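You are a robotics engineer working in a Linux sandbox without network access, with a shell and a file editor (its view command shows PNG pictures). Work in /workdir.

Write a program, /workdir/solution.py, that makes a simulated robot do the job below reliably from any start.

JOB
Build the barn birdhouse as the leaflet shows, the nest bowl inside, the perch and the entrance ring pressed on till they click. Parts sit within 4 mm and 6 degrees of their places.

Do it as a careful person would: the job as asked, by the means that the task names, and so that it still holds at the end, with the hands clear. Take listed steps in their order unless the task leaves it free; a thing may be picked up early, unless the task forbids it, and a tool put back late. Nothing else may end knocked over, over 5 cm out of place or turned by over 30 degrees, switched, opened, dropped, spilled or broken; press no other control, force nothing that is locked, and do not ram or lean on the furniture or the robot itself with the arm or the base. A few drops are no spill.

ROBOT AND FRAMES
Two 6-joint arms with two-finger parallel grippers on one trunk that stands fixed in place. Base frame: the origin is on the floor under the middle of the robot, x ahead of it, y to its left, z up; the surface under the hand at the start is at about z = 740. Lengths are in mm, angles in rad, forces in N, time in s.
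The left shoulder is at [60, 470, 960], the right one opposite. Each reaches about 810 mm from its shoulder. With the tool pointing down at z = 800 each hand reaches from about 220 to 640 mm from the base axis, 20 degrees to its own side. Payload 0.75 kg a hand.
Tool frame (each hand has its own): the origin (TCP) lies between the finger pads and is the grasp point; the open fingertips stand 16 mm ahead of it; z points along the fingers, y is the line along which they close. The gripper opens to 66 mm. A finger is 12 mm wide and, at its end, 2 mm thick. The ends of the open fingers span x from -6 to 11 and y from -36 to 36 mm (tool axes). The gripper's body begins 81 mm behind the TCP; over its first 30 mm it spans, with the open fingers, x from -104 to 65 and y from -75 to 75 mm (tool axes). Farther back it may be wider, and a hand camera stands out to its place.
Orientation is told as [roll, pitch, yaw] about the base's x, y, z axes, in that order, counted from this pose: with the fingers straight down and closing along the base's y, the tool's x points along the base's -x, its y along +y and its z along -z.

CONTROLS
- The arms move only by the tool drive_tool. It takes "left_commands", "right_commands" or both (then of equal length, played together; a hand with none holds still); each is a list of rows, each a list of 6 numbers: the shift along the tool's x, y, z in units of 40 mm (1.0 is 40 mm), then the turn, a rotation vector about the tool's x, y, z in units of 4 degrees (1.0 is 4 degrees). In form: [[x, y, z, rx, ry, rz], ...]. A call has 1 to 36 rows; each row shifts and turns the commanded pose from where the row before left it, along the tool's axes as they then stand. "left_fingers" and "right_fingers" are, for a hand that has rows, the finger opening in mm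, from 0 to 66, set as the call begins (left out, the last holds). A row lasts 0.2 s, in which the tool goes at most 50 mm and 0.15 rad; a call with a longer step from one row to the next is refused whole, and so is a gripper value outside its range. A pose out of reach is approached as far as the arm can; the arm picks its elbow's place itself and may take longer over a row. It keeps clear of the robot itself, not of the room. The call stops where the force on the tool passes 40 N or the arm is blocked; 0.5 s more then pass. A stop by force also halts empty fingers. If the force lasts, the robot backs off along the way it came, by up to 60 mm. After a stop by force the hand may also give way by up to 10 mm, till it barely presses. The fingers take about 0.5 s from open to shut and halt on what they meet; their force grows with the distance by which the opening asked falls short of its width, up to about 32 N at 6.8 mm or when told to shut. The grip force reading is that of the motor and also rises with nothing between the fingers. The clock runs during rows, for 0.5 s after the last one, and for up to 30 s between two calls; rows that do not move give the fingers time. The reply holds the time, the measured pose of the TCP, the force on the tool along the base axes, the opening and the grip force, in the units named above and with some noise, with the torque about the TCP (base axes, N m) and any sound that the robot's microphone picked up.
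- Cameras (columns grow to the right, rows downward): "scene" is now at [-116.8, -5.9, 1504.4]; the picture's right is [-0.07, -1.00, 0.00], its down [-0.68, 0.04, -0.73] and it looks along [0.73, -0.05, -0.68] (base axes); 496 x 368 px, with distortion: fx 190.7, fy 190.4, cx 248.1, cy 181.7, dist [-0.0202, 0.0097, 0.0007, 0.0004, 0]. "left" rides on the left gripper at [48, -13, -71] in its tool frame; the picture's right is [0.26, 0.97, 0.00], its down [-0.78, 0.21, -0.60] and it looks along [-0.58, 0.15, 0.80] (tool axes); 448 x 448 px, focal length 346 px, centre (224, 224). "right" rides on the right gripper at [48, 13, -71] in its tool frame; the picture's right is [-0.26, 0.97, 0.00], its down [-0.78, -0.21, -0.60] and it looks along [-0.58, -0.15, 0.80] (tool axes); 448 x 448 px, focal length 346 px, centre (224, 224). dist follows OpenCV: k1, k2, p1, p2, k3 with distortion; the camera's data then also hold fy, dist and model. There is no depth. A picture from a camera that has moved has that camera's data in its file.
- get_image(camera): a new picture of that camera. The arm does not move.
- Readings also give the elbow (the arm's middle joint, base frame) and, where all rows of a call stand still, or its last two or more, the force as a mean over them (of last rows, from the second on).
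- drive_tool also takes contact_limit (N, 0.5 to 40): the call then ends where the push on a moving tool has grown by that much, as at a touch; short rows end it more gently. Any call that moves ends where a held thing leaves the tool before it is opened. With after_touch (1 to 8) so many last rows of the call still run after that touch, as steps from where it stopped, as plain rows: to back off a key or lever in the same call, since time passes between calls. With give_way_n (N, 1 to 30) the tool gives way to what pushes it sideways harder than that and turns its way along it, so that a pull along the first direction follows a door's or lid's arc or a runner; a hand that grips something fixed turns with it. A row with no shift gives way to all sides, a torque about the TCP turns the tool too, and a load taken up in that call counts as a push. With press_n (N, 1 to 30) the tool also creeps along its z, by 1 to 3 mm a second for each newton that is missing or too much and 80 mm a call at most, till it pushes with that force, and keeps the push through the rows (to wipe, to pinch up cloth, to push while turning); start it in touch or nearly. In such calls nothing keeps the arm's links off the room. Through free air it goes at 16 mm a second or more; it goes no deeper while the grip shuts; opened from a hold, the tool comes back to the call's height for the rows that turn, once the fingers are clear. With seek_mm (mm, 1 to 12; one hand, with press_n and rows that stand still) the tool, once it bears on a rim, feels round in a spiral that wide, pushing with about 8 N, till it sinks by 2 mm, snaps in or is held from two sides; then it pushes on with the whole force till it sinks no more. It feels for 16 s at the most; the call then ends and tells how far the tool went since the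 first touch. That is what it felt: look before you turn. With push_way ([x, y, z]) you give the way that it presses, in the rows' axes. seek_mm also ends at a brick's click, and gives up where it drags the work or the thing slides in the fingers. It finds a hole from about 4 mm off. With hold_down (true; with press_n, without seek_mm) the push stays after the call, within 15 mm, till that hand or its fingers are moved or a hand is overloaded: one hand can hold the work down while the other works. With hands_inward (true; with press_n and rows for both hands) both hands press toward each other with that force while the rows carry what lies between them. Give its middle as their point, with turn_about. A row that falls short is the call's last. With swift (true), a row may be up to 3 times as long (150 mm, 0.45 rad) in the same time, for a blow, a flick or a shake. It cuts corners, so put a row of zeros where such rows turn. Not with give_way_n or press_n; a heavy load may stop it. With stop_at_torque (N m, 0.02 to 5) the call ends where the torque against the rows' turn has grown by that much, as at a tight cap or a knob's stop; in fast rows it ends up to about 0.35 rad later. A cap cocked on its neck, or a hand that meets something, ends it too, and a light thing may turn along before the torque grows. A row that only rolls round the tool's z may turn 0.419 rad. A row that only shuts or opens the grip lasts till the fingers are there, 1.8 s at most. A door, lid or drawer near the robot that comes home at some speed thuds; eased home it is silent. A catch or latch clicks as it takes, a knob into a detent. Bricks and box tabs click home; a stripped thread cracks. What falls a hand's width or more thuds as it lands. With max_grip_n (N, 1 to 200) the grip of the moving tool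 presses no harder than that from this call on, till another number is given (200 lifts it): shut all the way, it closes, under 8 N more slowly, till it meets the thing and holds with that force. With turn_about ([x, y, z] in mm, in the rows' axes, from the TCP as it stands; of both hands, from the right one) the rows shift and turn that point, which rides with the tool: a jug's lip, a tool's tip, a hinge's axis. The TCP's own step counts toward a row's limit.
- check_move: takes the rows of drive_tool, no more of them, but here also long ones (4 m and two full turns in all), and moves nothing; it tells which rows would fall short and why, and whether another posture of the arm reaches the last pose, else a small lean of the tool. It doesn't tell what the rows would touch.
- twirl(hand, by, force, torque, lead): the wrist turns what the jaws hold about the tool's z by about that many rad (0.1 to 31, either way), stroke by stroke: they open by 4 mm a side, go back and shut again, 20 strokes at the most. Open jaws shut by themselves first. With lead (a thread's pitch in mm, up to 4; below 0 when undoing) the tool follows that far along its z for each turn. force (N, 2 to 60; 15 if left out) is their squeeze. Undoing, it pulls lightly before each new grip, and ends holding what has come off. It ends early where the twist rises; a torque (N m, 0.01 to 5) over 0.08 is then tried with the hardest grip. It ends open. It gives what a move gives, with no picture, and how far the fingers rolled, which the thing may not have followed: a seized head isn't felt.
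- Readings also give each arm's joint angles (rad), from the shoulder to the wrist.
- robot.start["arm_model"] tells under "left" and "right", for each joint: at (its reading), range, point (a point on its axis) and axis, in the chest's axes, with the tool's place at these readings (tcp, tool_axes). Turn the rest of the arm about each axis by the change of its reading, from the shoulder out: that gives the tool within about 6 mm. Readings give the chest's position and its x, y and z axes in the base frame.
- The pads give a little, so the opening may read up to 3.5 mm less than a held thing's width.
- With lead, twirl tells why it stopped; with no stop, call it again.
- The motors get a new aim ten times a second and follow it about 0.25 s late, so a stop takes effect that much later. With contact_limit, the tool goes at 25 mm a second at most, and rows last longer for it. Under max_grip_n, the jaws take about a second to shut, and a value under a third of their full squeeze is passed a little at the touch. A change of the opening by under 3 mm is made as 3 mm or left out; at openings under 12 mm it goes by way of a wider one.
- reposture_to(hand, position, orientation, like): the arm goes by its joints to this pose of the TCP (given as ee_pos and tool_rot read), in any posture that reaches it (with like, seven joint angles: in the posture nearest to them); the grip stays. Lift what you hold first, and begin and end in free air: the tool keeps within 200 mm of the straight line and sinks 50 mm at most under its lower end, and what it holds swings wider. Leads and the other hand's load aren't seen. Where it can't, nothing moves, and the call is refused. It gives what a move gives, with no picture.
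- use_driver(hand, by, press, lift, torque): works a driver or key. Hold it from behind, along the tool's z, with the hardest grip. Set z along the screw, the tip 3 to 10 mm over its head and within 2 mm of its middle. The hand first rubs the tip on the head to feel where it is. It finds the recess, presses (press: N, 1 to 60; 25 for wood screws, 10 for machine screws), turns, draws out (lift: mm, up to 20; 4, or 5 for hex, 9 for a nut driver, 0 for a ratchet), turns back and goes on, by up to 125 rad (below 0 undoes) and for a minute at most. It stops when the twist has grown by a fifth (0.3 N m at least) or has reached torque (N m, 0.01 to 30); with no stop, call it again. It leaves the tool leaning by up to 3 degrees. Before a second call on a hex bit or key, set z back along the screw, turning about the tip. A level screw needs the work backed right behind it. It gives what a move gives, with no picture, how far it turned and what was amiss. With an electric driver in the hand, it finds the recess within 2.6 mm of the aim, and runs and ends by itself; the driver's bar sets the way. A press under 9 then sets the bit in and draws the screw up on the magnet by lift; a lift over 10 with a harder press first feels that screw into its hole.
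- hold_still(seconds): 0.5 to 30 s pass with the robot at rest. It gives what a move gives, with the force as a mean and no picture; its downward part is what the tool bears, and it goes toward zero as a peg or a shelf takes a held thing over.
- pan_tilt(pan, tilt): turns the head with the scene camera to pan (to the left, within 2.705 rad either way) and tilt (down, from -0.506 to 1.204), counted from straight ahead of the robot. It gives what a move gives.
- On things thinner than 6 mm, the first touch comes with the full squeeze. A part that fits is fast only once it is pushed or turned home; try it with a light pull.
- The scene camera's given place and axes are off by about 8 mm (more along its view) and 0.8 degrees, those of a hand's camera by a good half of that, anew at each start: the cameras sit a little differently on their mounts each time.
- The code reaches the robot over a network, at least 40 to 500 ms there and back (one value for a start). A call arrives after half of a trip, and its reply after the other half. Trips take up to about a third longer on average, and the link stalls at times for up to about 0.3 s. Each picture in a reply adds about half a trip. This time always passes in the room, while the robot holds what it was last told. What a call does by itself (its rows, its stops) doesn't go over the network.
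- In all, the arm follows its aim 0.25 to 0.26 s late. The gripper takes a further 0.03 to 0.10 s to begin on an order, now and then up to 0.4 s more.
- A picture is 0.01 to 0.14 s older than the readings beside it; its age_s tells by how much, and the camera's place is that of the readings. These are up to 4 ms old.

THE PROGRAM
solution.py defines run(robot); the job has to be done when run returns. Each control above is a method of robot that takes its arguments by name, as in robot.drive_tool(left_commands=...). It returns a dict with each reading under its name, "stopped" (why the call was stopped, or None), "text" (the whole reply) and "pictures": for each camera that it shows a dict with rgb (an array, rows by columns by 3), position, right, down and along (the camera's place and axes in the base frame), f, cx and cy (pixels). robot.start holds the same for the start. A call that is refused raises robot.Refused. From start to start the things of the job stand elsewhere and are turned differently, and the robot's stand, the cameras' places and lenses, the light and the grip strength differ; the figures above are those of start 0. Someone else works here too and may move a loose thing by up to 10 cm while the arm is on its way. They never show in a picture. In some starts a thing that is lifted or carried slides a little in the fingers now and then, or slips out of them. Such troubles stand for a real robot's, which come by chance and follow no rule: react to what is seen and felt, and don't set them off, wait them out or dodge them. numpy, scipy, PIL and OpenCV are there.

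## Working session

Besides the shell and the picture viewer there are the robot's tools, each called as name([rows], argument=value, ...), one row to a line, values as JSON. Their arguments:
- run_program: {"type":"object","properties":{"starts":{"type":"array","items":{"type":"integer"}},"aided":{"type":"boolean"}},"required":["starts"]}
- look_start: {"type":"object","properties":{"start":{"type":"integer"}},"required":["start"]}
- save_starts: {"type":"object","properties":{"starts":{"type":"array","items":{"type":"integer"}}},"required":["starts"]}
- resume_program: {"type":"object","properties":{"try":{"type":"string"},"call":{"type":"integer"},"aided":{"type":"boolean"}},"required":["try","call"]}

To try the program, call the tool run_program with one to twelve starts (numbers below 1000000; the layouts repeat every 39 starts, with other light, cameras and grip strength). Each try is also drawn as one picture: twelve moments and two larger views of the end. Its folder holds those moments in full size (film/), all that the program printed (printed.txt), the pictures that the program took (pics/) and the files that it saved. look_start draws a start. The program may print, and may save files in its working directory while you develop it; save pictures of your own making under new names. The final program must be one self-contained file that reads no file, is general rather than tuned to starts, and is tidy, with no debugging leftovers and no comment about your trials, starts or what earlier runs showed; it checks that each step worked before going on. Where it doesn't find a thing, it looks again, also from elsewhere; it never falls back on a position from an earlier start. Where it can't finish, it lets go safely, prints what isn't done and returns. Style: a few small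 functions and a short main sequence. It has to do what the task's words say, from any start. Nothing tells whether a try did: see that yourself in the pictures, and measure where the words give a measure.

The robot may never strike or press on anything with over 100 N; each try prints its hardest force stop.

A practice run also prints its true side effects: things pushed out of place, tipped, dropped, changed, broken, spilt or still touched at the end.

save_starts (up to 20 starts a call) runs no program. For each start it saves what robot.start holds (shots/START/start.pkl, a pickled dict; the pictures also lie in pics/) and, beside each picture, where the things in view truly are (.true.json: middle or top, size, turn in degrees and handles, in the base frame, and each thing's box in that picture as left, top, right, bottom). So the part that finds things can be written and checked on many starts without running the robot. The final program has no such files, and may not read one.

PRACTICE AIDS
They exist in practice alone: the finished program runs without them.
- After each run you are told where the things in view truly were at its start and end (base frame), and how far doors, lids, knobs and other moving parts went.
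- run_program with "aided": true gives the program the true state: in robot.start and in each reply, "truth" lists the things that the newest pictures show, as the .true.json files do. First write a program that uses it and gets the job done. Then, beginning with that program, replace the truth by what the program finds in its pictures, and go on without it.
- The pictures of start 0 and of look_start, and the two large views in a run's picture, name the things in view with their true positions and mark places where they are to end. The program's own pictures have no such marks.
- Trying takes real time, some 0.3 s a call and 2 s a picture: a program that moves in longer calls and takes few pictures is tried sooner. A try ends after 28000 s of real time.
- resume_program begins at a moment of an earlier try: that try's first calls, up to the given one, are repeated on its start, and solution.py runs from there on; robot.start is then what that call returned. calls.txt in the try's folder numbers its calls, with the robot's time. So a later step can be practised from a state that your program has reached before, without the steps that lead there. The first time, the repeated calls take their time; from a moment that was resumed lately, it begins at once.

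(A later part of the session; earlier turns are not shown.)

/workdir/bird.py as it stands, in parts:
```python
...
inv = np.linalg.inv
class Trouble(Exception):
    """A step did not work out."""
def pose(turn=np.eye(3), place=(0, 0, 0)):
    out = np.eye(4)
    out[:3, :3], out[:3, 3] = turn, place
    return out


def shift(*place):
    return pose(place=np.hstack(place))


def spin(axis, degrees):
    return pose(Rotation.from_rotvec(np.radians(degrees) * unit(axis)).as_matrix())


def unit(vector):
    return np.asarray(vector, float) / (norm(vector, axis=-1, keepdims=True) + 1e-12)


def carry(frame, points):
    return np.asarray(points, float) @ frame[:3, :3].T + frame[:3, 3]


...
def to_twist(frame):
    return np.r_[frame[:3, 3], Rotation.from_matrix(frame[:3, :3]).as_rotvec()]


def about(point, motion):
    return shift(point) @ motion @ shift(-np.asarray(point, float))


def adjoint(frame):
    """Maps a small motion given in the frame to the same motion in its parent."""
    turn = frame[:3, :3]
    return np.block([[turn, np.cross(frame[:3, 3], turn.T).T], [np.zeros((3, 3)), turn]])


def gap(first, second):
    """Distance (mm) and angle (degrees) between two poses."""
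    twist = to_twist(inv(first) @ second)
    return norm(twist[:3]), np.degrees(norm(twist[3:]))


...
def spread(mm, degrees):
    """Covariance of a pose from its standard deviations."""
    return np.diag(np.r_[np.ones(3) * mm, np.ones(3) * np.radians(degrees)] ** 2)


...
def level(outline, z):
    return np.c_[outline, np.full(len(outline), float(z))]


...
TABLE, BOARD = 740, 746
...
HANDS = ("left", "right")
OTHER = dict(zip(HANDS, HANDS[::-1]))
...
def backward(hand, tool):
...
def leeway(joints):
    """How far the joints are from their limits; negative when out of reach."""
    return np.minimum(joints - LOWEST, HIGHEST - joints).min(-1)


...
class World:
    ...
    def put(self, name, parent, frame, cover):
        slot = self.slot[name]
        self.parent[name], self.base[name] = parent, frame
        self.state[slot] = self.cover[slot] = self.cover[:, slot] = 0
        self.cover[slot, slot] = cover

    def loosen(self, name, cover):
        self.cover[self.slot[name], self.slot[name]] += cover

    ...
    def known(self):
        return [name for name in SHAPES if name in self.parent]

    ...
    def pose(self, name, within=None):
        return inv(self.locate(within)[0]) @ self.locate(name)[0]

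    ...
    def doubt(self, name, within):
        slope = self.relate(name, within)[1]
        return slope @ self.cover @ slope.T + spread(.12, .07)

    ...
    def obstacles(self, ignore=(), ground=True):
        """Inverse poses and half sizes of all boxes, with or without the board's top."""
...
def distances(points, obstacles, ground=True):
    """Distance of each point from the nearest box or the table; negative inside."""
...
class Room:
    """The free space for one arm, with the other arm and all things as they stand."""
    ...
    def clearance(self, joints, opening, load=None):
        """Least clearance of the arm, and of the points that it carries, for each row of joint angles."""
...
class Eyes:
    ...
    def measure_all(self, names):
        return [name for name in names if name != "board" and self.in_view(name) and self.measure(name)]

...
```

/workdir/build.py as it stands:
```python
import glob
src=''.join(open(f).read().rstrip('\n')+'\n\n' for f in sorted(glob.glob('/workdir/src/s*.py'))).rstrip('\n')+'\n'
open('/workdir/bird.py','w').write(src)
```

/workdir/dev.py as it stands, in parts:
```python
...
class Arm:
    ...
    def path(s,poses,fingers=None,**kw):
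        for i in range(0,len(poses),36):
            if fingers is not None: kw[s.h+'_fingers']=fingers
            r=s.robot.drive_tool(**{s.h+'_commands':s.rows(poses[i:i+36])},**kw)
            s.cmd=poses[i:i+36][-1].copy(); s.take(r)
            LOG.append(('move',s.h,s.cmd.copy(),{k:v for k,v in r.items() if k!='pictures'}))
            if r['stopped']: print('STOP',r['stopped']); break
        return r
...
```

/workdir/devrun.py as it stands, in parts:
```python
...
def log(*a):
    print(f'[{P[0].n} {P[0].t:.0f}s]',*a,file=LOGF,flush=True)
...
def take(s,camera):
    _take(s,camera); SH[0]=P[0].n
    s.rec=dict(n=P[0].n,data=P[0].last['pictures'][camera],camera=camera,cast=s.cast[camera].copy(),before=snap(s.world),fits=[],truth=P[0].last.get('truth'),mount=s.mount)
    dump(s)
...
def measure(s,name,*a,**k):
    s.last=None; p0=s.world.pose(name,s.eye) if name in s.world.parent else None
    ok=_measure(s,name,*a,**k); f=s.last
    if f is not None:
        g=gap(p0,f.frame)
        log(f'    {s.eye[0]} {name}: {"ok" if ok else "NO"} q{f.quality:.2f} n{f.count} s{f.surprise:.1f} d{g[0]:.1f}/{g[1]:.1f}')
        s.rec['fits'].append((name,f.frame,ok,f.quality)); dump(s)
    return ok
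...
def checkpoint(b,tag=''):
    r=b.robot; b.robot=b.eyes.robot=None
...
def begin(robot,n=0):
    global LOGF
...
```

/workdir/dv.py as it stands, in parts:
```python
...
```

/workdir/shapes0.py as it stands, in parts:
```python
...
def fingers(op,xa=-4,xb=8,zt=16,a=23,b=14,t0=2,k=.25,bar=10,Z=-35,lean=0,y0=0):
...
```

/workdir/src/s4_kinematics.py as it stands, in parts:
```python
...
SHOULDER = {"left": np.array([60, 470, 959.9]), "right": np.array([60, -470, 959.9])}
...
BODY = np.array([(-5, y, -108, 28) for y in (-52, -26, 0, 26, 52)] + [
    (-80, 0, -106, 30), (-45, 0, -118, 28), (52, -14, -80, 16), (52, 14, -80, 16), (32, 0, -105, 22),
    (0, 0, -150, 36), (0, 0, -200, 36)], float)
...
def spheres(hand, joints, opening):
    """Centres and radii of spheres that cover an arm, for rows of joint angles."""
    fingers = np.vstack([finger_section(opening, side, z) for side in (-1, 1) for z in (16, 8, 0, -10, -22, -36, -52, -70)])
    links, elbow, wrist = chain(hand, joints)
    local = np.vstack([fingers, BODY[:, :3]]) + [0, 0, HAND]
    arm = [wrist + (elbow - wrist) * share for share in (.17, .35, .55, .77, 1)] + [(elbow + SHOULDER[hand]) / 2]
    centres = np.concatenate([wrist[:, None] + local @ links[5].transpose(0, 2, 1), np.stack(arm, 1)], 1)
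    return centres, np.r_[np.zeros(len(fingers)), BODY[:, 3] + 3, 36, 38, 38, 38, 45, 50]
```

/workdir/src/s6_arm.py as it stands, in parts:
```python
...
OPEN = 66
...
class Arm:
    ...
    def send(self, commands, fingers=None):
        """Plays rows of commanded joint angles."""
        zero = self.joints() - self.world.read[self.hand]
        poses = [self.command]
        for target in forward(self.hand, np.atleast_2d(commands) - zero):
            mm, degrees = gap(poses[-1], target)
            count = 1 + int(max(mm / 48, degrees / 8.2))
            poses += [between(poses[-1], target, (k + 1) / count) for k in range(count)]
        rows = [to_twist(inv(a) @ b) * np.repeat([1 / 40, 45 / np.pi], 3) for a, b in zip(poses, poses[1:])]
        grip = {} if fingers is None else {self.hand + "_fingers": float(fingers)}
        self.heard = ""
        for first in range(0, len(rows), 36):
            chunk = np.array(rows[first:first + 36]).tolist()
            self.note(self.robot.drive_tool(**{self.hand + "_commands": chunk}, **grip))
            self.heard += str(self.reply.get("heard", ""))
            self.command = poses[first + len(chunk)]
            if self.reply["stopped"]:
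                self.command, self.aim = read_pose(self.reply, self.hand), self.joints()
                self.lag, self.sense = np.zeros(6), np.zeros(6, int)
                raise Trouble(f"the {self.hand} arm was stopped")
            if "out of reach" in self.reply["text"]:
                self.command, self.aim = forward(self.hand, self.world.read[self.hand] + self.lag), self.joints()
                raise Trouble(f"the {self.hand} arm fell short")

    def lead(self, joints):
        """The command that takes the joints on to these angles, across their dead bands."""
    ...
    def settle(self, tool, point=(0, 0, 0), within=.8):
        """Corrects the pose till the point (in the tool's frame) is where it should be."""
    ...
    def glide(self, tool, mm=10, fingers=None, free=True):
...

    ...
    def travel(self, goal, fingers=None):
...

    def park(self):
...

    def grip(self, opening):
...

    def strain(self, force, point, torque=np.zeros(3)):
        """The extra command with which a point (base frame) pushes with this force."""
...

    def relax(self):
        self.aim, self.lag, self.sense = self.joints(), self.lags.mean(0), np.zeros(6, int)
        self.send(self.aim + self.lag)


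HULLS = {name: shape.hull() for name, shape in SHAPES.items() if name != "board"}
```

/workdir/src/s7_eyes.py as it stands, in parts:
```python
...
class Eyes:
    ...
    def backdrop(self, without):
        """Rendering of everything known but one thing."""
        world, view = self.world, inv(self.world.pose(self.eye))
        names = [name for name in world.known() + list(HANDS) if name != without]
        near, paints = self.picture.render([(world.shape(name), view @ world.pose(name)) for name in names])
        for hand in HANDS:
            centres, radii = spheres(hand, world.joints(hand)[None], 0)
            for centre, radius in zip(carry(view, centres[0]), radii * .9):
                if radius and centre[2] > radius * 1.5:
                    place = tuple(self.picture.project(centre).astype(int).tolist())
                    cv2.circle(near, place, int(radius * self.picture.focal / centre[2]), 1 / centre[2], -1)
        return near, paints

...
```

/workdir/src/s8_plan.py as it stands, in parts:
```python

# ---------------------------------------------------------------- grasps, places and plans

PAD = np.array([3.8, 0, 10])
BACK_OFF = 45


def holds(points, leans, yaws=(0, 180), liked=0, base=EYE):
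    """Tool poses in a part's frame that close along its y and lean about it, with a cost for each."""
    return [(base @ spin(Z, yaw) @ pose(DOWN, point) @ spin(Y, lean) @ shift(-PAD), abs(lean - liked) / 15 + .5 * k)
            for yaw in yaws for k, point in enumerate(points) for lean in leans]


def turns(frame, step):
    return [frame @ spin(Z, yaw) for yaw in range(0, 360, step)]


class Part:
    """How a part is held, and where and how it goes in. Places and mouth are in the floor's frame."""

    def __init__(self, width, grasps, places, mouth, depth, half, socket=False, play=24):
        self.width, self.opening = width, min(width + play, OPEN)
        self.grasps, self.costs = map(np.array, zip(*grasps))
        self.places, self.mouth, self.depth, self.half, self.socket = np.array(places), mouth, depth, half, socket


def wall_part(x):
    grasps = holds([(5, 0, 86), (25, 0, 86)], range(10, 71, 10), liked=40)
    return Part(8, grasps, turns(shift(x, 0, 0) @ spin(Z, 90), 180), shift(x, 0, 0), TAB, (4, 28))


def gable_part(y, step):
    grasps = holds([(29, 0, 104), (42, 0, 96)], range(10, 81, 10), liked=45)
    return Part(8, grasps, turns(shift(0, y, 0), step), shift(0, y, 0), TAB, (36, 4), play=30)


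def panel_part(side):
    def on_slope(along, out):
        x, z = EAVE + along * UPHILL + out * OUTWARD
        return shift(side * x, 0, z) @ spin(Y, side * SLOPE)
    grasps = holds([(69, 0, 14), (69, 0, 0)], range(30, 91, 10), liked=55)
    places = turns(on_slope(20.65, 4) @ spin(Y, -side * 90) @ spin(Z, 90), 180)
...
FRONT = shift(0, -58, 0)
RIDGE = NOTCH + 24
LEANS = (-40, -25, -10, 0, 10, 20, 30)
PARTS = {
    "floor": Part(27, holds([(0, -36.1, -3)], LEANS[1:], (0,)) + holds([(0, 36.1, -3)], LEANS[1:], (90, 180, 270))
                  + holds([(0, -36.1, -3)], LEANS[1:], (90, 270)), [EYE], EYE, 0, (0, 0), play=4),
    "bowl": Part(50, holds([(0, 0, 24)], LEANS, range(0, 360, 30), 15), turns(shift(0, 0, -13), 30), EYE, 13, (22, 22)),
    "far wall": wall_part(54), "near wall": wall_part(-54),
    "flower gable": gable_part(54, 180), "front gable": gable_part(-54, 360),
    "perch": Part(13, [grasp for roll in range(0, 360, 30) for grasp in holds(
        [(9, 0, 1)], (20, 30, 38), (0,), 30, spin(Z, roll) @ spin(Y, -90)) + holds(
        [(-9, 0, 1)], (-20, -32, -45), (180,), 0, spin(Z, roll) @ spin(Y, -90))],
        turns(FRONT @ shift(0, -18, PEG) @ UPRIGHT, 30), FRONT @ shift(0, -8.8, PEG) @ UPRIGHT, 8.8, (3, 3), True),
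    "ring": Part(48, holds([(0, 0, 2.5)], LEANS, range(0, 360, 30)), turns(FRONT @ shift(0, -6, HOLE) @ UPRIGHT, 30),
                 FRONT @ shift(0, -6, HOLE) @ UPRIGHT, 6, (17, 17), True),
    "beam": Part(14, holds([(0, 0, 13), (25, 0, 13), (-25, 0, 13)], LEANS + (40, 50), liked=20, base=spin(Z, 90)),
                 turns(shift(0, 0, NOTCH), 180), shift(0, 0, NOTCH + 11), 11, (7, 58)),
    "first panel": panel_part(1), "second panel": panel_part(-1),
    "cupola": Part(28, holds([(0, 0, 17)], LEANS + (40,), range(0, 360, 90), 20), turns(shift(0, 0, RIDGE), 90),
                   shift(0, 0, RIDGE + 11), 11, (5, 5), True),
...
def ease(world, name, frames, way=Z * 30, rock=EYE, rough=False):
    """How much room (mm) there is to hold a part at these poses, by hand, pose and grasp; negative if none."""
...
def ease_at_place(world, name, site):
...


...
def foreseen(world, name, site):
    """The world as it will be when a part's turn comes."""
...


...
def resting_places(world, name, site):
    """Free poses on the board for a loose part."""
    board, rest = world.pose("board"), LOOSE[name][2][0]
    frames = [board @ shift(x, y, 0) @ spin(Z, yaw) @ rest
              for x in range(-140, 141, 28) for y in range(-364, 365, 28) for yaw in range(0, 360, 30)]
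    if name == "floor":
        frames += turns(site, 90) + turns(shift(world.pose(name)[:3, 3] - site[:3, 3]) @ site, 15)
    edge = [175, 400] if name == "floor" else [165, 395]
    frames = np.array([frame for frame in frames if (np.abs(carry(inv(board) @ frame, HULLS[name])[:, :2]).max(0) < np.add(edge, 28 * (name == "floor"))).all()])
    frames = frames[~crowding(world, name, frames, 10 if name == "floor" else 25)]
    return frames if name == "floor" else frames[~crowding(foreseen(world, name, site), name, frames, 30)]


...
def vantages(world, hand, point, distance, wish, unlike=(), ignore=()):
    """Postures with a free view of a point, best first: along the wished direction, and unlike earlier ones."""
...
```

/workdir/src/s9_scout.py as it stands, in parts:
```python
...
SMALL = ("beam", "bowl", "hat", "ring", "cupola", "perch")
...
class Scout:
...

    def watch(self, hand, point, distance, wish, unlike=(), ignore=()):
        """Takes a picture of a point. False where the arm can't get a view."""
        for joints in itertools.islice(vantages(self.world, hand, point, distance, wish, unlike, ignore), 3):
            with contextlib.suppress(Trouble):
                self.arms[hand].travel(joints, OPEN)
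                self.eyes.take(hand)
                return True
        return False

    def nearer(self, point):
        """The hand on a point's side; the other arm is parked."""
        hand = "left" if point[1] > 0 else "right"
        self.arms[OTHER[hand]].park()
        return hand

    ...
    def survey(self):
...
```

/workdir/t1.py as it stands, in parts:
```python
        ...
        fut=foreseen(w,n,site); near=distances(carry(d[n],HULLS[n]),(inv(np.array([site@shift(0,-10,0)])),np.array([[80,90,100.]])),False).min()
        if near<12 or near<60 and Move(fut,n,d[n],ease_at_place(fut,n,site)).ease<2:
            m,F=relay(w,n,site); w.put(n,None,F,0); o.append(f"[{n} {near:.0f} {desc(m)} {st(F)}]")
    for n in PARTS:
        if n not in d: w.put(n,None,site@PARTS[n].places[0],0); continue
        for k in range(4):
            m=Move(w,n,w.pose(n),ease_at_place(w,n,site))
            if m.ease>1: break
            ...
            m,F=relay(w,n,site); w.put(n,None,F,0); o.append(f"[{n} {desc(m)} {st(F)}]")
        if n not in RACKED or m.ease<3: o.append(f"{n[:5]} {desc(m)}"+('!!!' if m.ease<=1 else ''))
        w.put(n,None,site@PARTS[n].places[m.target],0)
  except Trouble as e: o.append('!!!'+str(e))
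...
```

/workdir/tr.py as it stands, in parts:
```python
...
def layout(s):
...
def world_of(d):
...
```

```bash
cd /workdir && python - <<'E'
s=open('src/s4_kinematics.py').read()
s=s.replace(" + [(elbow + SHOULDER[hand]) / 2]","").replace("np.r_[np.zeros(len(fingers)), BODY[:, 3] + 3, 36, 38, 38, 38, 45, 50]","np.r_[np.where(fingers[:, 2] > 12, -2.5, 0), BODY[:, 3] + 3, 36, 38, 38, 38, 45]")
open('src/s4_kinematics.py','w').write(s)
s=open('src/s7_eyes.py').read()
s=s.replace("if radius and centre[2]","if radius > 0 and centre[2]")
open('src/s7_eyes.py','w').write(s)
s=open('src/s8_plan.py').read()
s=s.replace("LEANS = (-40, -25, -10, 0, 10, 20, 30)","LEANS = (-55, -45, -35, -20, 0, 10, 20, 30, 38, 45)")
a=s.index('    "floor": Part('); b=s.index('    "bowl": Part(')
s=s[:a]+'''    "floor": Part(27, holds([(0, -36.1, -4), (0, 36.1, -4)], LEANS, range(0, 360, 90)), [EYE], EYE, 0, (0, 0), play=9),
'''+s[b:]
s=s.replace("LEANS + (40, 50)","LEANS").replace("LEANS + (40,)","LEANS")
s=s.replace("[(9, 0, 1)], (20, 30, 38)","[(9, 0, 2.5)], (10, 20, 30, 36)").replace("[(-9, 0, 1)], (-20, -32, -45)","[(-9, 0, 2.5)], (-20, -32, -45)")
s=s.replace('10 if name == "floor" else 25)','10 if name == "floor" else 16)').replace("name, frames, 30)]","name, frames, 16)]")
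s=s.replace("for x in range(-140, 141, 28) for y in range(-364, 365, 28)","for x in range(-140, 141, 20) for y in range(-375, 376, 25)")
open('src/s8_plan.py','w').write(s)
E
export OMP_NUM_THREADS=1; (python t1.py $(seq 0 19) > v/o1.txt 2>&1 &) ; python t1.py $(seq 20 38) > v/o2.txt 2>&1; sleep 25; cat v/o1.txt v/o2.txt
```

```text
0 [hat -11 12l (310,130,180)] floor 12r bowl 12r perch 11r ring 12r beam 12l cupol 12l hat 12l 4s
1 floor 12r bowl 12r !!!the perch is out of reach 3s
2 floor 12l bowl 12r perch 11r ring 12r beam 12l cupol 12l hat 12l 3s
3 [beam -4 12l (400,205,30)] floor 12r bowl 3r ring 12r beam 12l hat 12l 3s
4 floor 12r bowl 12r flowe -2l!!! front -17l!!! perch 11r ring 12r beam -14l!!! secon -2r!!! cupol 12l hat 12l 2s
5 [bowl 3 12r (402,-151,-89)] [hat -30 12r (462,-125,-89)] floor 1r bowl 12r !!!the perch is out of reach 6s
6 [hat -38 12l (322,148,-30)] floor 12l bowl 8l perch 11r ring 12r beam 12l cupol 12l hat 12l 3s
7 [hat -37 12l (440,155,120)] floor 12l bowl 9r !!!the perch is out of reach 5s
8 [hat -19 12l (402,148,150)] floor 11r bowl 12r perch 3r ring 12r beam 12l cupol 12l hat 12l 2s
9 [beam -38 12l (460,180,30)] [hat -20 12l (380,155,-30)] floor 12r bowl 12r ring 12r beam 12l cupol 12l hat 12l 3s
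10 floor 12l bowl 12r perch 11r ring 12r beam 12l cupol 12l hat 12l 2s
11 floor 12l bowl 9r perch 11r ring 12r beam 12l cupol 12l hat 12l 2s
12 [bowl -65 12r (417,-146,-90)] [hat -33 12r (377,-196,-30)] [floor 12r (437,4,-60)] floor 12l bowl 12r ring 12r beam 12l cupol 12l hat 12r 7s
13 [beam -48 12l (410,180,30)] [hat -13 12l (330,155,-150)] floor 12r bowl 12r !!!the perch is out of reach 6s
14 [floor 9r (402,12,-90)] floor 12l bowl 12r perch 11r ring 12r beam -6l!!! cupol 12l 5s
15 [beam -39 12l (440,155,120)] floor 11r bowl 12r perch 7r ring 12r beam 12l cupol 12l hat 12l 3s
16 floor 12r !!!the bowl is out of reach 2s
17 [hat -49 12l (330,155,60)] floor 12l bowl 12r perch 11r ring 12r beam 12l cupol 12l hat 12l 4s
18 [beam -8 4l (368,170,120)] floor 12r bowl 12r !!!the perch is out of reach 5s
19 [beam -27 10r (310,-245,0)] floor 12r bowl 12r !!!the perch is out of reach 3s
20 floor 8l bowl 12r perch 12r ring 12r beam 12l cupol 12l hat 12l 3s
21 !!!the beam is out of reach 0s
22 [beam -42 12l (400,205,0)] floor 12r bowl 12r perch 11r ring 12r beam 12l cupol 12l hat 12l 3s
23 [floor 9l (440,30,-60)] floor 12l bowl 12r perch 8r ring 12r beam 12l cupol 12l hat 12l 3s
24 [bowl -21 12r (370,-145,90)] floor 12l bowl 12r perch 11r ring 12r beam 12l cupol 12l hat 12l 4s
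25 floor 12r bowl 12r ring 12r beam 12l cupol 12l hat 12l 1s
26 floor 12l bowl 12r perch 4r ring 12r beam 12l cupol 12l hat 12l 3s
27 [ring -28 12r (360,-220,180)] floor 12r bowl 12r perch 11r ring 12r beam 12l cupol 12l 3s
28 [hat -48 12l (332,150,119)] floor 12r bowl 12r !!!the perch is out of reach 4s
29 [beam -38 12l (460,180,30)] floor 12r bowl 12r perch 11r ring 12r beam 12l cupol 12l hat 12l 2s
30 [beam -38 12l (410,180,30)] floor 12r bowl 12r perch 11r ring 12r beam 12l cupol 12l hat 12l 3s
31 [hat -67 12l (460,155,120)] floor 11r bowl 12r perch 11r ring 12r beam 12l cupol 12l hat 12l 3s
32 [beam -12 12l (479,198,-149)] floor 12r bowl 12r front -21l!!! perch 12r ring 12r beam 12l secon -18r!!! hat 12l 2s
33 [bowl -7 12r (350,-145,0)] floor 12l bowl 12r perch 11r ring 12r beam 12l cupol 12l hat 12l 4s
34 [beam -34 12r (310,-295,180)] floor 12r bowl 12r !!!the perch is out of reach 5s
35 floor 12l bowl 12r perch 11r ring 12r beam 12l cupol 12l hat 12l 3s
36 !!!the beam is out of reach 1s
37 !!!the beam is out of reach 1s
38 [hat -14 12l (400,155,-60)] floor 12l bowl 12r perch 11r ring 12r beam 12l cupol 12l hat 12l 3s
```

```bash
cd /workdir && python - <<'E'
s=open('src/s8_plan.py').read()
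a=s.index('    "perch": Part('); b=s.index('        turns(FRONT @ shift(0, -18, PEG)')
s=s[:a]+'''    "perch": Part(13, [grasp for roll in range(0, 360, 30) for grasp in holds(
        [(8, 0, 2.5), (-8, 0, 2.5)], LEANS[1:-1], (0, 180), 30, spin(Z, roll) @ spin(Y, -90))],
'''+s[b:]
open('src/s8_plan.py','w').write(s)
E
cat > t2.py <<'E'
from tr import *
np.set_printoptions(precision=0)
print(PARTS['perch'].grasps[6])
for s,n in [(k,'perch') for k in (1,5,7,13,18,19,28,34)]+[(16,'bowl'),(21,'beam'),(36,'beam'),(37,'beam')]:
    d=layout(s); w=world_of(d); site=shift(d['board'][0,3]-98,12,772); f=foreseen(w,n,site)
    print(s,n,(inv(d['board'])@d[n])[:2,3],ease(w,n,[d[n]],rough=True).max((1,2)),ease(w,n,[d[n]]).max((1,2)),ease(f,n,[d[n]]).max((1,2)),ease_at_place(f,n,site).max((1,2)),len(resting_places(w,n,site)))
E
python t2.py
```

```text
[[-1.  0.  1. -9.]
 [ 0.  1.  0.  0.]
 [-1.  0. -1. 16.]
 [ 0.  0.  0.  1.]]
1 perch [  18. -327.] [-38.  12.] [-38.  12.] [-38.  12.] [-1. 12.] 1566
5 perch [  30. -339.] [-38.  12.] [-38.  12.] [-38.  12.] [-1. 12.] 1576
7 perch [  77. -366.] [-38.  12.] [-38.  12.] [-38.  12.] [-1. 12.] 1914
13 perch [  -2. -295.] [-38.  12.] [-38.  12.] [-38.  12.] [-2. 12.] 1684
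18 perch [  13. -309.] [-38.  12.] [-38.  12.] [-38.  12.] [-1. 12.] 1814
19 perch [  34. -367.] [-38.  12.] [-38.  12.] [-38.  12.] [-2. 12.] 1404
28 perch [-105. -375.] [-38.  12.] [-38.  12.] [-38.  12.] [-1. 12.] 1208
34 perch [ -11. -355.] [-38.  12.] [-38.  12.] [-38.  12.] [-2. 12.] 1766
16 bowl [135.  57.] [11. -0.] [-3. -0.] [-3. -0.] [12. 12.] 492
21 beam [-188.  261.] [ 7. -1.] [-0. -1.] [-0. -1.] [12. 12.] 210
36 beam [-25. 216.] [12. 12.] [-0. -7.] [-0. -7.] [12. 12.] 322
37 beam [-27. 246.] [12.  4.] [-6. -2.] [12. -2.] [12. 12.] 252
```

```bash
cd /workdir && python - <<'E'
s=open('src/s8_plan.py').read()
a=s.index('VIEWS =')
s='''
# ---------------------------------------------------------------- grasps, places and plans

PAD = np.array([3.8, 0, 10])
BACK_OFF = 45
LEANS = (-55, -45, -35, -20, 0, 10, 20, 30, 38, 45)


def holds(points, leans=LEANS, yaws=(0,), liked=20, base=EYE):
    """Tool poses in a part's frame that close along its y and lean about it, with a cost for each."""
    return [(base @ spin(Z, yaw) @ pose(DOWN, point) @ spin(Y, lean) @ shift(-PAD), abs(lean - liked) / 15 + .7 * k)
            for yaw in yaws for k, point in enumerate(points) for lean in leans]


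class Part:
    """How a part is held, and where and how it goes in. Place and mouth are in the floor's frame."""

    def __init__(self, width, grasps, alike, place, mouth, depth, half, socket=False, play=24):
        self.width, self.opening = width, min(width + play, OPEN)
        self.grasps, self.costs = map(np.array, zip(*grasps))
        self.alike = np.array([spin(Z, yaw) for yaw in range(0, 360, alike)])
        self.place, self.mouth, self.depth, self.half, self.socket = place, mouth, depth, np.array(half), socket


def wall_part(x):
    grasps = holds([(5, 0, 86), (25, 0, 86)], range(10, 71, 10), liked=40)
    return Part(8, grasps, 180, shift(x, 0, 0) @ spin(Z, 90), shift(x, 0, 0), TAB, (4, 28))


def gable_part(y, alike):
    grasps = holds([(29, 0, 104), (42, 0, 96)], range(10, 81, 10), range(0, alike, 180), 45)
    return Part(8, grasps, alike, shift(0, y, 0), shift(0, y, 0), TAB, (36, 4), play=30)


def panel_part(side):
    def on_slope(along, out):
        x, z = EAVE + along * UPHILL + out * OUTWARD
        return shift(side * x, 0, z) @ spin(Y, side * SLOPE)
    grasps = holds([(69, 0, 14), (69, 0, 0)], range(30, 91, 10), liked=55)
    place = on_slope(20.65, 4) @ spin(Y, -side * 90) @ spin(Z, 90)
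    return Part(8, grasps, 180, place, on_slope(24.85, 11), 11, (8, 58), True)


def on_front(out, z):
    return shift(0, -58 - out, z) @ UPRIGHT


def on_ridge(z, yaw=0):
    return shift(0, 0, NOTCH + z) @ spin(Z, yaw)


CROSSWISE = spin(Z, 90)
PARTS = {
    "floor": Part(27, holds([(0, -36.1, -4), (0, 36.1, -4)], yaws=range(0, 360, 90), liked=10), 360, EYE, EYE, 0, (0, 0), play=9),
    "bowl": Part(50, holds([(0, 0, 24)]), 10, shift(0, 0, -13), EYE, 13, (21, 21)),
    "far wall": wall_part(54), "near wall": wall_part(-54),
    "flower gable": gable_part(54, 180), "front gable": gable_part(-54, 360),
    "perch": Part(13, holds([(8, 0, 2.5), (-8, 0, 2.5)], LEANS[1:-1], (0, 180), 30, spin(Y, -90)), 15,
                  on_front(18, PEG), on_front(8.8, PEG), 8.8, (3, 3), True),
    "ring": Part(48, holds([(0, 0, 2.5)], liked=0), 15, on_front(6, HOLE), on_front(6, HOLE), 6, (17, 17), True),
    "beam": Part(14, holds([(x, 0, 15) for x in (0, 25, -25, 50, -50)], base=CROSSWISE), 180,
                 on_ridge(0), on_ridge(11), 11, (7, 58)),
    "first panel": panel_part(1), "second panel": panel_part(-1),
    "cupola": Part(28, holds([(0, 0, 17)]), 90, on_ridge(24), on_ridge(35), 11, (5, 5), True),
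    "hat": Part(26, holds([(0, 0, 16.5)], yaws=(0, 90)), 180, on_ridge(52), on_ridge(59), 7, (5, 5), True),
    "vane": Part(49, holds([(0, 1, 31)], base=CROSSWISE) + holds([(0, -1, 31)], base=inv(CROSSWISE)), 360,
                 on_ridge(75.5, 180), on_ridge(75.5), 12.7, (6, 3)),
}


def ease(world, name, frame, way=Z * 30, rock=EYE, rough=False):
    """How much room (mm) there is to hold a part at a pose, by hand, like pose and grasp; negative if none."""
    part, values = PARTS[name], []
    tools = (frame @ part.alike)[:, None] @ part.grasps @ rock
    for hand in HANDS:
        joints = backward(hand, np.stack([tools, tools @ shift(0, 0, -BACK_OFF), shift(way) @ tools], 2))
        value = np.minimum(leeway(joints).min(2) * 80, 12)
        if not rough and (value > 0).any():
            clear = Room(world, hand, [name], PARK[OTHER[hand]]).clearance(joints[value > 0].reshape(-1, 6), part.opening)
            value[value > 0] = np.minimum(value[value > 0], clear.reshape(-1, 3).min(1) * 3)
        values.append(value)
    return np.array(values)


def ease_at_place(world, name, site):
    part = PARTS[name]
    return ease(world, name, site @ part.place, (site @ part.mouth)[:3, 2] * (part.depth + 15))


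def ease_of_picking(world, name, source):
    """The ease with the tool square to the part or rocked a little, and those rocks."""
    angles = np.array((0,) if name == "floor" else (0, -5, 5, -9, 9))
    rocks = np.array([about(PAD, spin(X, angle)) for angle in angles])
    values = np.array([ease(world, name, source, rock=rock) for rock in rocks])
    return values * np.where(values > 0, 1 - np.abs(angles)[:, None, None, None] / 20, 1), rocks


class Move:
    """The easiest hand and grasp for carrying a part, from the ease at both ends."""

    def __init__(self, name, picking, placing):
        part, (picks, rocks) = PARTS[name], picking
        value = np.minimum(picks.max((0, 2)), placing.max(1))
        side, grasp = np.unravel_index((value - part.costs + 20 * (value > 0)).argmax(), value.shape)
        rock, like = np.unravel_index(picks[:, side, :, grasp].argmax(), (len(rocks), len(part.alike)))
        self.ease, self.hand, self.grasp = value[side, grasp], HANDS[side], part.alike[like] @ part.grasps[grasp]
        self.pick = self.grasp @ rocks[rock]
        self.turn = part.alike[placing[side, :, grasp].argmax()] @ inv(part.alike[like])


def mounting(world, name, source, site):
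    return Move(name, ease_of_picking(world, name, source), ease_at_place(world, name, site))


def foreseen(world, name, site):
    """The world as it will be when a part's turn comes."""
    future = copy.deepcopy(world)
    for earlier in itertools.takewhile(lambda other: other != name, PARTS):
        future.put(earlier, None, site @ PARTS[earlier].place, 0)
    return future


def crowded(world, name, stands, margin):
    """Whether anything is within the margin round a part that rests on the board at each of these stands."""
    flat = carry(LOOSE[name][2][0], HULLS[name])
    spans = zip(flat.min(0)[:2] - margin + 8, flat.max(0)[:2] + margin - 8)
    grid = level(list(itertools.product(*[np.linspace(a, b, 2 + int((b - a) / 16)) for a, b in spans])), 9)
    points = grid @ stands[:, :3, :3].transpose(0, 2, 1) + stands[:, None, :3, 3]
    return distances(points, world.obstacles([name], ground=False), ground=False).min(1) < 8


def resting_places(world, name, site):
    """Free poses on the board for a loose part."""
    board, rest = world.pose("board"), LOOSE[name][2][0]
    spots = np.array([shift(x, y, 0) for x in range(-140, 141, 20) for y in range(-375, 376, 25)])
    yaws = np.array([spin(Z, yaw) for yaw in range(0, 1 if name in ("bowl", "ring") else 360, 30)])
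    stands = (spots[:, None] @ yaws).reshape(-1, 4, 4)
    corners = level(carry(rest, SHAPES[name].boxes[0])[:, :2], 0)
    corners = np.array(list(itertools.product(*corners.T))) @ stands[:, :3, :3].transpose(0, 2, 1) + stands[:, None, :3, 3]
    stands = board @ stands[(np.abs(corners[..., :2]) < [190 if name == "floor" else 166, 396]).all((1, 2))]
    stands = stands[~crowded(world, name, stands, 10 if name == "floor" else 16)]
    return (stands if name == "floor" else stands[~crowded(foreseen(world, name, site), name, stands, 16)]) @ rest


def relay(world, name, site):
    """A move to a resting place from which a part gets to its place more easily. Gives the move and the pose."""
    source, future = world.pose(name), foreseen(world, name, site)
    picking, goal = ease_of_picking(world, name, source), ease_at_place(future, name, site)
    ranked, near = [], site if name == "floor" else source
    for frame in sorted(resting_places(world, name, site), key=lambda frame: np.dot(gap(frame, near), (1, .5)))[:900]:
        there = ease(world, name, frame, rough=True).max(1)
        first, second = np.minimum(picking[0].max((0, 2)), there).max(), np.minimum(there, goal.max(1)).max()
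        if first > 1:
            ranked.append((-min(first, second, 8), len(ranked), frame))
    options = []
    for _, rank, frame in sorted(ranked)[:60]:
        move = Move(name, picking, ease(world, name, frame))
        if move.ease > 1:
            onward = Move(name, (ease(future, name, frame)[None], [EYE]), goal).ease
            options.append((min(move.ease, onward), -rank, move, frame @ move.turn))
            if options[-1][0] > 6:
                break
    if not options:
        raise Trouble(f"the {name} is out of reach")
    return max(options)[2:]


'''+s[a:]
open('src/s8_plan.py','w').write(s)
s=open('t1.py').read()
s=s.replace("Move(fut,n,d[n],ease_at_place(fut,n,site))","mounting(fut,n,d[n],site)").replace("Move(w,n,w.pose(n),ease_at_place(w,n,site))","mounting(w,n,w.pose(n),site)").replace(".places[0]",".place").replace(".places[m.target]",".place").replace("if n not in RACKED or m.ease<3","if m.ease<8")
open('t1.py','w').write(s); open('plan39.py','w').write(s)
E
export OMP_NUM_THREADS=1; (python t1.py $(seq 0 19) > v/o1.txt 2>&1 &) ; python t1.py $(seq 20 38) > v/o2.txt 2>&1; sleep 25; cat v/o1.txt v/o2.txt
```

```text
0 [hat -11 12l (310,130,180)] 4s
1 [perch 11r (459,-451,-179)] perch 8r 8s
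2 secon 6r 4s
3 [beam -4 11l (420,155,60)] bowl 4r secon 6r 2s
4 flowe -2l!!! front -17l!!! beam -6l!!! first 8r secon -2r!!! 2s
5 [bowl 3 12r (402,-151,1)] [hat -30 12r (363,-201,61)] floor 1r [perch 12r (525,-324,61)] secon 5r 8s
6 [hat -38 12l (302,148,-30)] 3s
7 [hat -37 12l (420,130,-90)] perch 7r secon 6r 4s
8 [hat -19 12l (382,148,120)] front 7l perch 7r secon 6r 5s
9 [beam -38 10l (440,155,60)] [hat -20 12l (360,130,0)] front 3l secon 4r 3s
10 secon 6r 3s
11 bowl 6r secon 6r 2s
12 [bowl -65 12r (417,-146,0)] [hat -33 12r (357,-146,-90)] [floor 11r (397,4,90)] secon 6r 4s
13 [beam -48 12l (390,155,60)] [hat -13 12l (310,130,-0)] [perch 12r (450,-420,-0)] 8s
14 [floor 9r (420,5,-90)] beam -0l!!! secon 6r 5s
15 [beam -39 12l (440,155,120)] front 7l secon 5r 4s
16 bowl 5l 2s
17 [hat -49 12l (310,130,90)] 4s
18 [beam -8 12l (428,120,90)] perch 1r hat 2l 3s
19 [beam -27 12l (390,155,-60)] 3s
20 secon 6r 3s
21 !!!the beam is out of reach 0s
22 [beam -42 12l (420,155,-120)] front 7l secon 5r 3s
23 [floor 9l (420,5,-90)] secon 6r 5s
24 [bowl -21 12r (370,-145,10)] 4s
25 secon 6r 2s
26 perch 7r 4s
27 [ring -28 12r (360,-220,0)] secon 6r 4s
28 [hat -48 12l (312,150,119)] [perch 11r (341,-450,-151)] 7s
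29 [beam -38 10l (440,155,60)] front 3l secon 4r 3s
30 [beam -38 12l (390,155,60)] 3s
31 [hat -67 12l (460,130,90)] secon 6r 3s
32 [beam -12 12l (480,148,-119)] flowe 4l front -21l!!! first 5r secon -18r!!! 2s
33 [bowl -7 12r (350,-145,0)] 4s
34 [beam -34 12l (370,155,-120)] perch 3r 3s
35 secon 6r 3s
36 [beam -30 6l (380,-200,-150)] [hat -37 12l (360,150,90)] flowe 7l front -38l!!! first 7r secon 1r!!! vane 8r 9s
37 [beam -11 7l (430,130,-90)] [hat -45 12l (310,130,90)] 3s
38 [hat -14 12l (380,130,-90)] front 7l secon 5r 3s
```

```bash
cd /workdir && python - <<'E'
s=open('src/s8_plan.py').read()
s=s.replace("holds([(0, -36.1, -4), (0, 36.1, -4)],","holds([(0, -33.3, -2.5), (0, 33.3, -2.5)],").replace('"floor": Part(27,','"floor": Part(29,').replace("play=9)","play=7)")
open('src/s8_plan.py','w').write(s)
s=open('src/s6_arm.py').read()
s=s.replace('''    def relax(self):''','''    def press(self, tools, forces, point):
        """Goes through tool poses while the point (in the tool's frame) pushes with these forces."""
        self.aim = self.joints() if self.slack else self.aim
        self.send([self.lead(backward(self.hand, tool)) + self.strain(force, carry(tool, point))
                   for tool, force in zip(tools, forces)])
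        self.slack = False

    def relax(self):''')
s=s.replace("        self.heard = \"\"\n","        self.heard, self.slack = \"\", True\n")
open('src/s6_arm.py','w').write(s)
E
cat > src/sa_build.py <<'E'

# ---------------------------------------------------------------- handling the parts

def at_pads(mm, degrees):
    """Covariance of a pose about the finger pads, in the tool's frame."""
    move = adjoint(shift(PAD))
    return move @ spread(np.array(mm), np.array(degrees)) @ move.T


class Builder(Scout):
    """Picks, carries and fits the parts."""

    def slacken(self, name, scale):
        """Allows for a thing having slid, on the board or in the fingers."""
        world, holder = self.world, self.world.parent[name]
        if holder in HANDS:
            move = adjoint(world.pose(holder, name))
            world.loosen(name, move @ at_pads((1, .2, 1), (1, 2, .5)) @ move.T * scale ** 2)
        else:
            move = adjoint(pose(world.pose(name)[:3, :3].T))
            world.loosen(name, move @ spread(np.array([1, 1, .1]), np.array([.1, .1, .8])) @ move.T * scale ** 2)

    def recognise(self, name):
        """Measures a thing on the last picture, allowing for more and more slip."""
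        before = self.world.cover.copy()
        for scale in (0, 2.5, 6):
            self.slacken(name, scale)
            if self.eyes.measure(name):
                return True
        self.world.cover = before
        return False

    def pick(self, name, move):
        world, hand, arm, part = self.world, move.hand, self.arms[move.hand], PARTS[name]

        def tool(back):
            return world.pose(name) @ move.pick @ shift(0, 0, -back)
        self.arms[OTHER[hand]].park()
        arm.travel(backward(hand, tool(BACK_OFF)), part.opening)
        for back in (20, 0):
            self.eyes.take(hand)
            self.slacken(name, .7)
            if not self.recognise(name):
                raise Trouble(f"the {name} is not where it was")
            arm.glide(tool(back), 7)
        arm.settle(tool(0), PAD, 1)
        width = arm.grip(0)
        log('gripped', name, width, to_twist(inv(tool(0)) @ arm.tool()) * [1, 1, 1, 57, 57, 57])
        if abs(width - part.width + 1) > 5:
            arm.grip(part.opening)
            arm.glide(tool(BACK_OFF))
            raise Trouble(f"the fingers missed the {name}")
        move_in = adjoint(move.grasp)
        world.put(name, hand, inv(move.grasp), move_in @ at_pads((2, 1.5, 2), (4, 4, 2)) @ move_in.T)
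        arm.load = name
        arm.glide(shift(0, 0, 32) @ arm.tool(), 5, free=False)
        self.eyes.take(hand)
        if not self.recognise(name):
            raise Trouble(f"the {name} is not in the fingers")
        log('in hand', name, world.opening[hand], to_twist(shift(-PAD) @ world.pose(name, hand) @ move.grasp @ shift(PAD)) * [1, 1, 1, 57, 57, 57])

    def let_go(self, hand, name):
        arm = self.arms[hand]
        arm.relax()
        arm.grip(PARTS[name].opening)
        arm.load = None
        arm.glide(arm.tool() @ shift(0, 0, -BACK_OFF), 7)

    def set_down(self, hand, name, frame):
        world, arm = self.world, self.arms[hand]

        def tool(height):
            return shift(0, 0, height) @ frame @ inv(world.pose(name, hand))
        arm.travel(backward(hand, tool(32)))
        self.eyes.take(hand)
        self.slacken(name, 1)
        if not self.recognise(name):
            raise Trouble(f"the {name} is not in the fingers")
        arm.glide(tool(6), 7)
        arm.settle(tool(6), PAD, 1.5)
        arm.glide(tool(-5), 2, free=False)
        log('set down', to_twist(inv(frame) @ world.pose(name)) * [1, 1, 1, 57, 57, 57])
        reached = world.pose(name)
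        yaw = to_twist(reached @ inv(frame))[5]
        self.let_go(hand, name)
        self.eyes.rest(name, shift(reached[:2, 3], frame[2, 3]) @ spin(Z, np.degrees(yaw)) @ pose(frame[:3, :3]), 2.5, 2.5)
        self.eyes.take(hand)
        if not self.recognise(name):
            raise Trouble(f"the {name} did not stay where it was put")

    def shift_aside(self, name):
        move, frame = relay(self.world, name, self.site)
        log('relay', name, move.hand, move.ease, frame[:3, 3])
        self.pick(name, move)
        self.set_down(move.hand, name, frame)

    def prepare(self):
        """Clears a site that both arms reach and puts the floor on it, the path toward the right arm."""
        world = self.world
        board = world.pose("board")
        self.site = shift(carry(board, (-98, 12 - board[1, 3], 0))[:2], BOARD + 26)
        plot = inv([self.site @ shift(0, -10, 0)]), np.array([[80, 90, 100]])
        for name in SMALL:
            near = distances(carry(world.pose(name), HULLS[name]), plot, False).min()
            if near < 12 or near < 60 and mounting(foreseen(world, name, self.site), name, world.pose(name), self.site).ease < 2:
                self.shift_aside(name)
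        move = self.plan("floor")
        self.pick("floor", move)
        self.set_down(move.hand, "floor", self.site)

    def plan(self, name):
        for _ in range(4):
            move = mounting(self.world, name, self.world.pose(name), self.site if name == "floor" else self.world.pose("floor"))
            log('plan', name, move.hand, move.ease, 'lean', np.degrees(np.arctan2(move.grasp[2, 0], -move.grasp[2, 2])).round(), 'rock', gap(move.grasp, move.pick)[1].round())
            if move.ease > 1:
                return move
            self.shift_aside(name)
        raise Trouble(f"the {name} is out of reach")


class Fitting:
    """Brings a held part to its place. Motions are told in the mouth's frame, from where the part begins to enter."""

    def __init__(self, builder, name, move):
        self.builder, self.world, self.name, self.part = builder, builder.world, name, PARTS[name]
        self.hand, self.arm, self.place = move.hand, builder.arms[move.hand], self.part.place @ move.turn
        self.tip = inv(self.place) @ self.part.mouth @ shift(0, 0, -self.part.depth)
        self.observer = None

    def mouth(self):
        return self.world.pose("floor") @ self.part.mouth

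    def tool(self, motion):
        return self.mouth() @ motion @ inv(self.world.pose(self.name, self.hand) @ self.tip)

    def point(self):
        return (self.world.pose(self.name, self.hand) @ self.tip)[:3, 3]

    def reached(self):
        return to_twist(inv(self.mouth()) @ self.world.pose(self.name) @ self.tip)

    def report(self, tag):
        move = adjoint(inv(self.tip))
        sd = np.sqrt(np.diag(move @ self.world.doubt(self.name, "floor") @ move.T))
        log(tag, self.reached() * [1, 1, 1, 57, 57, 57], 'sd', sd * [1, 1, 1, 57, 57, 57])

    def sight(self):
        """Measures the part and the house with both hands' cameras."""
        builder, seen = self.builder, False
        builder.slacken(self.name, 1)
        builder.slacken("floor", .5)
        built = [name for name in self.world.known() if self.world.parent[name] == "floor"]
        for hand in filter(None, (self.observer, self.hand)):
            builder.eyes.take(hand)
            builder.recognise("floor")
            builder.eyes.measure_all(built)
            seen |= builder.recognise(self.name)
            self.report('sight ' + hand)
        if not seen:
            raise Trouble(f"the {self.name} is not in the fingers")

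    def approach(self):
        aside = np.array([0, np.sign(self.part.mouth[1, 3]) * ("gable" in self.name)])
        self.arm.travel(backward(self.hand, self.tool(shift(aside * 14, 22))))
        other, point = OTHER[self.hand], carry(self.mouth(), (0, 0, 14))
        wish = unit(unit((point - SHOULDER[other]) * [1, 1, 0]) - Z * .5) * .6
        if self.builder.post(other, point, 200, wish, ignore=[self.name]):
            self.observer = other
        for offset in (shift(aside * 3, 7), shift(aside, 3)):
            self.sight()
            self.arm.glide(self.tool(offset), 4)
            self.arm.settle(self.tool(offset), self.point(), .8)
            self.report('at')

    def push(self, motions, forces):
        self.arm.press([self.tool(motion) for motion in motions], np.array(forces, float) @ self.mouth()[:3, :3].T, self.point())
        self.report('push')

    def insert(self):
        depth = self.part.depth
        self.arm.settle(self.tool(shift(0, 0, 1.5)), self.point(), .35)
        self.report('settled')
        self.push([shift(0, 0, z) for z in (.7, 0, -.7, -1.5, -2, -2)], [(0, 0, -f) for f in (0, 0, .3, .6, 1, 1)])
        for sweep in ((1, 0), (-1, 0), (0, 1), (0, -1), (1, 1), (-1, -1), (1, -1), (-1, 1)):
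            if self.reached()[2] < -1.8:
                break
            self.push([shift(np.multiply(sweep, k), -2) for k in (.4, .8, 1.2, 1.2)], [(*np.multiply(sweep, k), -1) for k in (.2, .4, .6, .6)])
        else:
            raise Trouble(f"the {self.name} does not go in")
        zs = np.linspace(-3, -depth, 6)
        self.push([shift(0, 0, z) for z in [*zs, -depth, -depth, -depth]], [(0, 0, -f) for f in [1] * 6 + [2, 3, 3]])

    def finish(self):
        self.sight()
        self.builder.let_go(self.hand, self.name)
        self.world.put(self.name, "floor", self.place, spread(1, 1))
        self.builder.slacken("floor", 1)
        for hand in filter(None, (self.observer, self.hand)):
            self.builder.eyes.take(hand)
            self.builder.recognise("floor")
            self.builder.recognise(self.name)
        self.report('final')
E
python - <<'E'
s=open('/workdir/src/s9_scout.py').read()
a=s.index('    def watch'); b=s.index('    def nearer')
s=s[:a]+'''    def post(self, hand, point, distance, wish, unlike=(), ignore=()):
        """Turns a hand's camera on a point. False where the arm can't get a view."""
        for joints in itertools.islice(vantages(self.world, hand, point, distance, wish, unlike, ignore), 3):
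            with contextlib.suppress(Trouble):
                self.arms[hand].travel(joints, OPEN)
                return True
        return False

    def watch(self, hand, *view, **options):
        if self.post(hand, *view, **options):
            self.eyes.take(hand)
            return True
        return False

'''+s[b:]
open('/workdir/src/s9_scout.py','w').write(s)
E
cat > solution.py <<'E'
import sys; sys.path.insert(0,'/workdir')
from devrun import *
def run(robot):
    r=begin(robot); b=Builder(r)
    try:
        b.survey(); checkpoint(b,'surveyed')
        for n in b.world.known(): log(n,b.world.pose(n)[:3,3])
        b.prepare(); checkpoint(b,'prepared')
        for name in list(PARTS)[1:6]:
            move=b.plan(name); b.pick(name,move); b.f=f=Fitting(b,name,move); f.approach(); checkpoint(b,'at '+name)
            f.insert(); f.finish(); checkpoint(b,'done '+name)
    except Exception: log(traceback.format_exc())
    checkpoint(b)
E
python build.py; python -c "import bird"
```

```text
(no output)
```

run_program(starts=[2,10])

```text
start 2: the program ran to its end; ended at 150 s after 49 calls; force stops 1, the hardest at 43 N; side effects: bird base is still touched; picture: runs/011_start2/film.png
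truly, at the start (base frame, mm): birdhouse floor middle [470.0, -20.0, 759.0], turned -90.0 degrees; nest bowl middle [415.0, -152.0, 763.0], turned -37.0 degrees; front gable middle [625.0, 160.0, 820.0], turned -90.0 degrees; flower gable middle [630.0, 305.0, 820.0], turned -90.0 degrees; window wall middle [530.0, 302.0, 804.0], turned -90.0 degrees; roof panel middle [630.0, -275.0, 783.0], turned -158.0 degrees; window wall middle [530.0, 158.0, 804.0], turned -90.0 degrees; roof panel middle [560.0, -275.0, 783.0], turned -158.0 degrees; ridge beam middle [471.0, 175.0, 765.0], turned 25.0 degrees; wooden cupola middle [359.0, 364.0, 763.0], turned -17.0 degrees; cupola roof middle [340.0, 301.0, 758.0], turned -179.0 degrees; rooster vane middle [475.0, -221.0, 772.0], turned -90.0 degrees; entrance ring middle [500.0, -302.0, 752.0], turned -158.0 degrees; wooden perch middle [371.0, -326.0, 752.0], turned 73.0 degrees; birdhouse project board middle [500.0, -20.0, 749.0], turned -90.0 degrees
truly, at the end (base frame, mm): birdhouse floor middle [470.0, -20.0, 759.0], turned -90.0 degrees; nest bowl middle [415.0, -152.0, 763.0], turned -37.0 degrees; front gable middle [625.0, 160.0, 820.0], turned -90.0 degrees; flower gable middle [630.0, 305.0, 820.0], turned -90.0 degrees; window wall middle [530.0, 302.0, 804.0], turned -90.0 degrees; roof panel middle [630.0, -275.0, 783.0], turned -159.0 degrees; window wall middle [530.0, 158.0, 804.0], turned -90.0 degrees; ridge beam middle [471.0, 175.0, 765.0], turned 25.0 degrees; wooden cupola middle [359.0, 364.0, 763.0], turned -17.0 degrees; cupola roof middle [340.0, 301.0, 758.0], turned -179.0 degrees; rooster vane middle [475.0, -221.0, 772.0], turned -90.0 degrees; entrance ring middle [500.0, -302.0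, 752.0], turned -158.0 degrees; wooden perch middle [371.0, -326.0, 752.0], turned 73.0 degrees; birdhouse project board middle [500.0, -20.0, 749.0], turned -90.0 degrees; birdhouse leaflet middle [801.0, -47.0, 873.0], turned -85.0 degrees

start 10: the program ran to its end; ended at 194 s after 62 calls; force stops 1, the hardest at 40 N; side effects: bird base is still touched; picture: runs/011_start10/film.png
truly, at the start (base frame, mm): birdhouse floor middle [470.0, -20.0, 759.0], turned -90.0 degrees; nest bowl middle [390.0, -180.0, 763.0], turned -90.0 degrees; front gable middle [625.0, 160.0, 820.0], turned -90.0 degrees; flower gable middle [630.0, 305.0, 820.0], turned -90.0 degrees; window wall middle [530.0, 302.0, 804.0], turned -90.0 degrees; roof panel middle [630.0, -275.0, 783.0], turned -156.0 degrees; window wall middle [530.0, 158.0, 804.0], turned -90.0 degrees; roof panel middle [560.0, -275.0, 783.0], turned -156.0 degrees; ridge beam middle [440.0, 230.0, 765.0], turned 0.0 degrees; wooden cupola middle [493.0, 348.0, 763.0], turned 42.0 degrees; cupola roof middle [340.0, 351.0, 758.0], turned 70.0 degrees; rooster vane middle [475.0, -221.0, 772.0], turned -90.0 degrees; entrance ring middle [331.0, -261.0, 752.0], turned -116.0 degrees; wooden perch middle [510.0, -316.0, 752.0], turned -136.0 degrees; birdhouse project board middle [500.0, -20.0, 749.0], turned -90.0 degrees
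truly, at the end (base frame, mm): birdhouse floor middle [375.0, -5.0, 776.0], turned 84.0 degrees; nest bowl middle [390.0, -180.0, 763.0], turned -90.0 degrees; front gable middle [625.0, 160.0, 820.0], turned -90.0 degrees; flower gable middle [630.0, 305.0, 820.0], turned -90.0 degrees; window wall middle [530.0, 302.0, 804.0], turned -90.0 degrees; roof panel middle [630.0, -275.0, 783.0], turned -165.0 degrees; window wall middle [530.0, 158.0, 804.0], turned -90.0 degrees; roof panel middle [560.0, -275.0, 783.0], turned -165.0 degrees; ridge beam middle [440.0, 230.0, 765.0], turned 0.0 degrees; cupola roof middle [340.0, 351.0, 758.0], turned 70.0 degrees; rooster vane middle [475.0, -221.0, 772.0], turned -90.0 degrees; entrance ring middle [331.0, -261.0, 752.0], turned -116.0 degrees; wooden perch middle [510.0, -316.0, 752.0], turned -136.0 degrees; birdhouse project board middle [500.0, -20.0, 749.0], turned -90.0 degrees; birdhouse leaflet middle [826.0, -31.0, 873.0], turned -82.0 degrees
```

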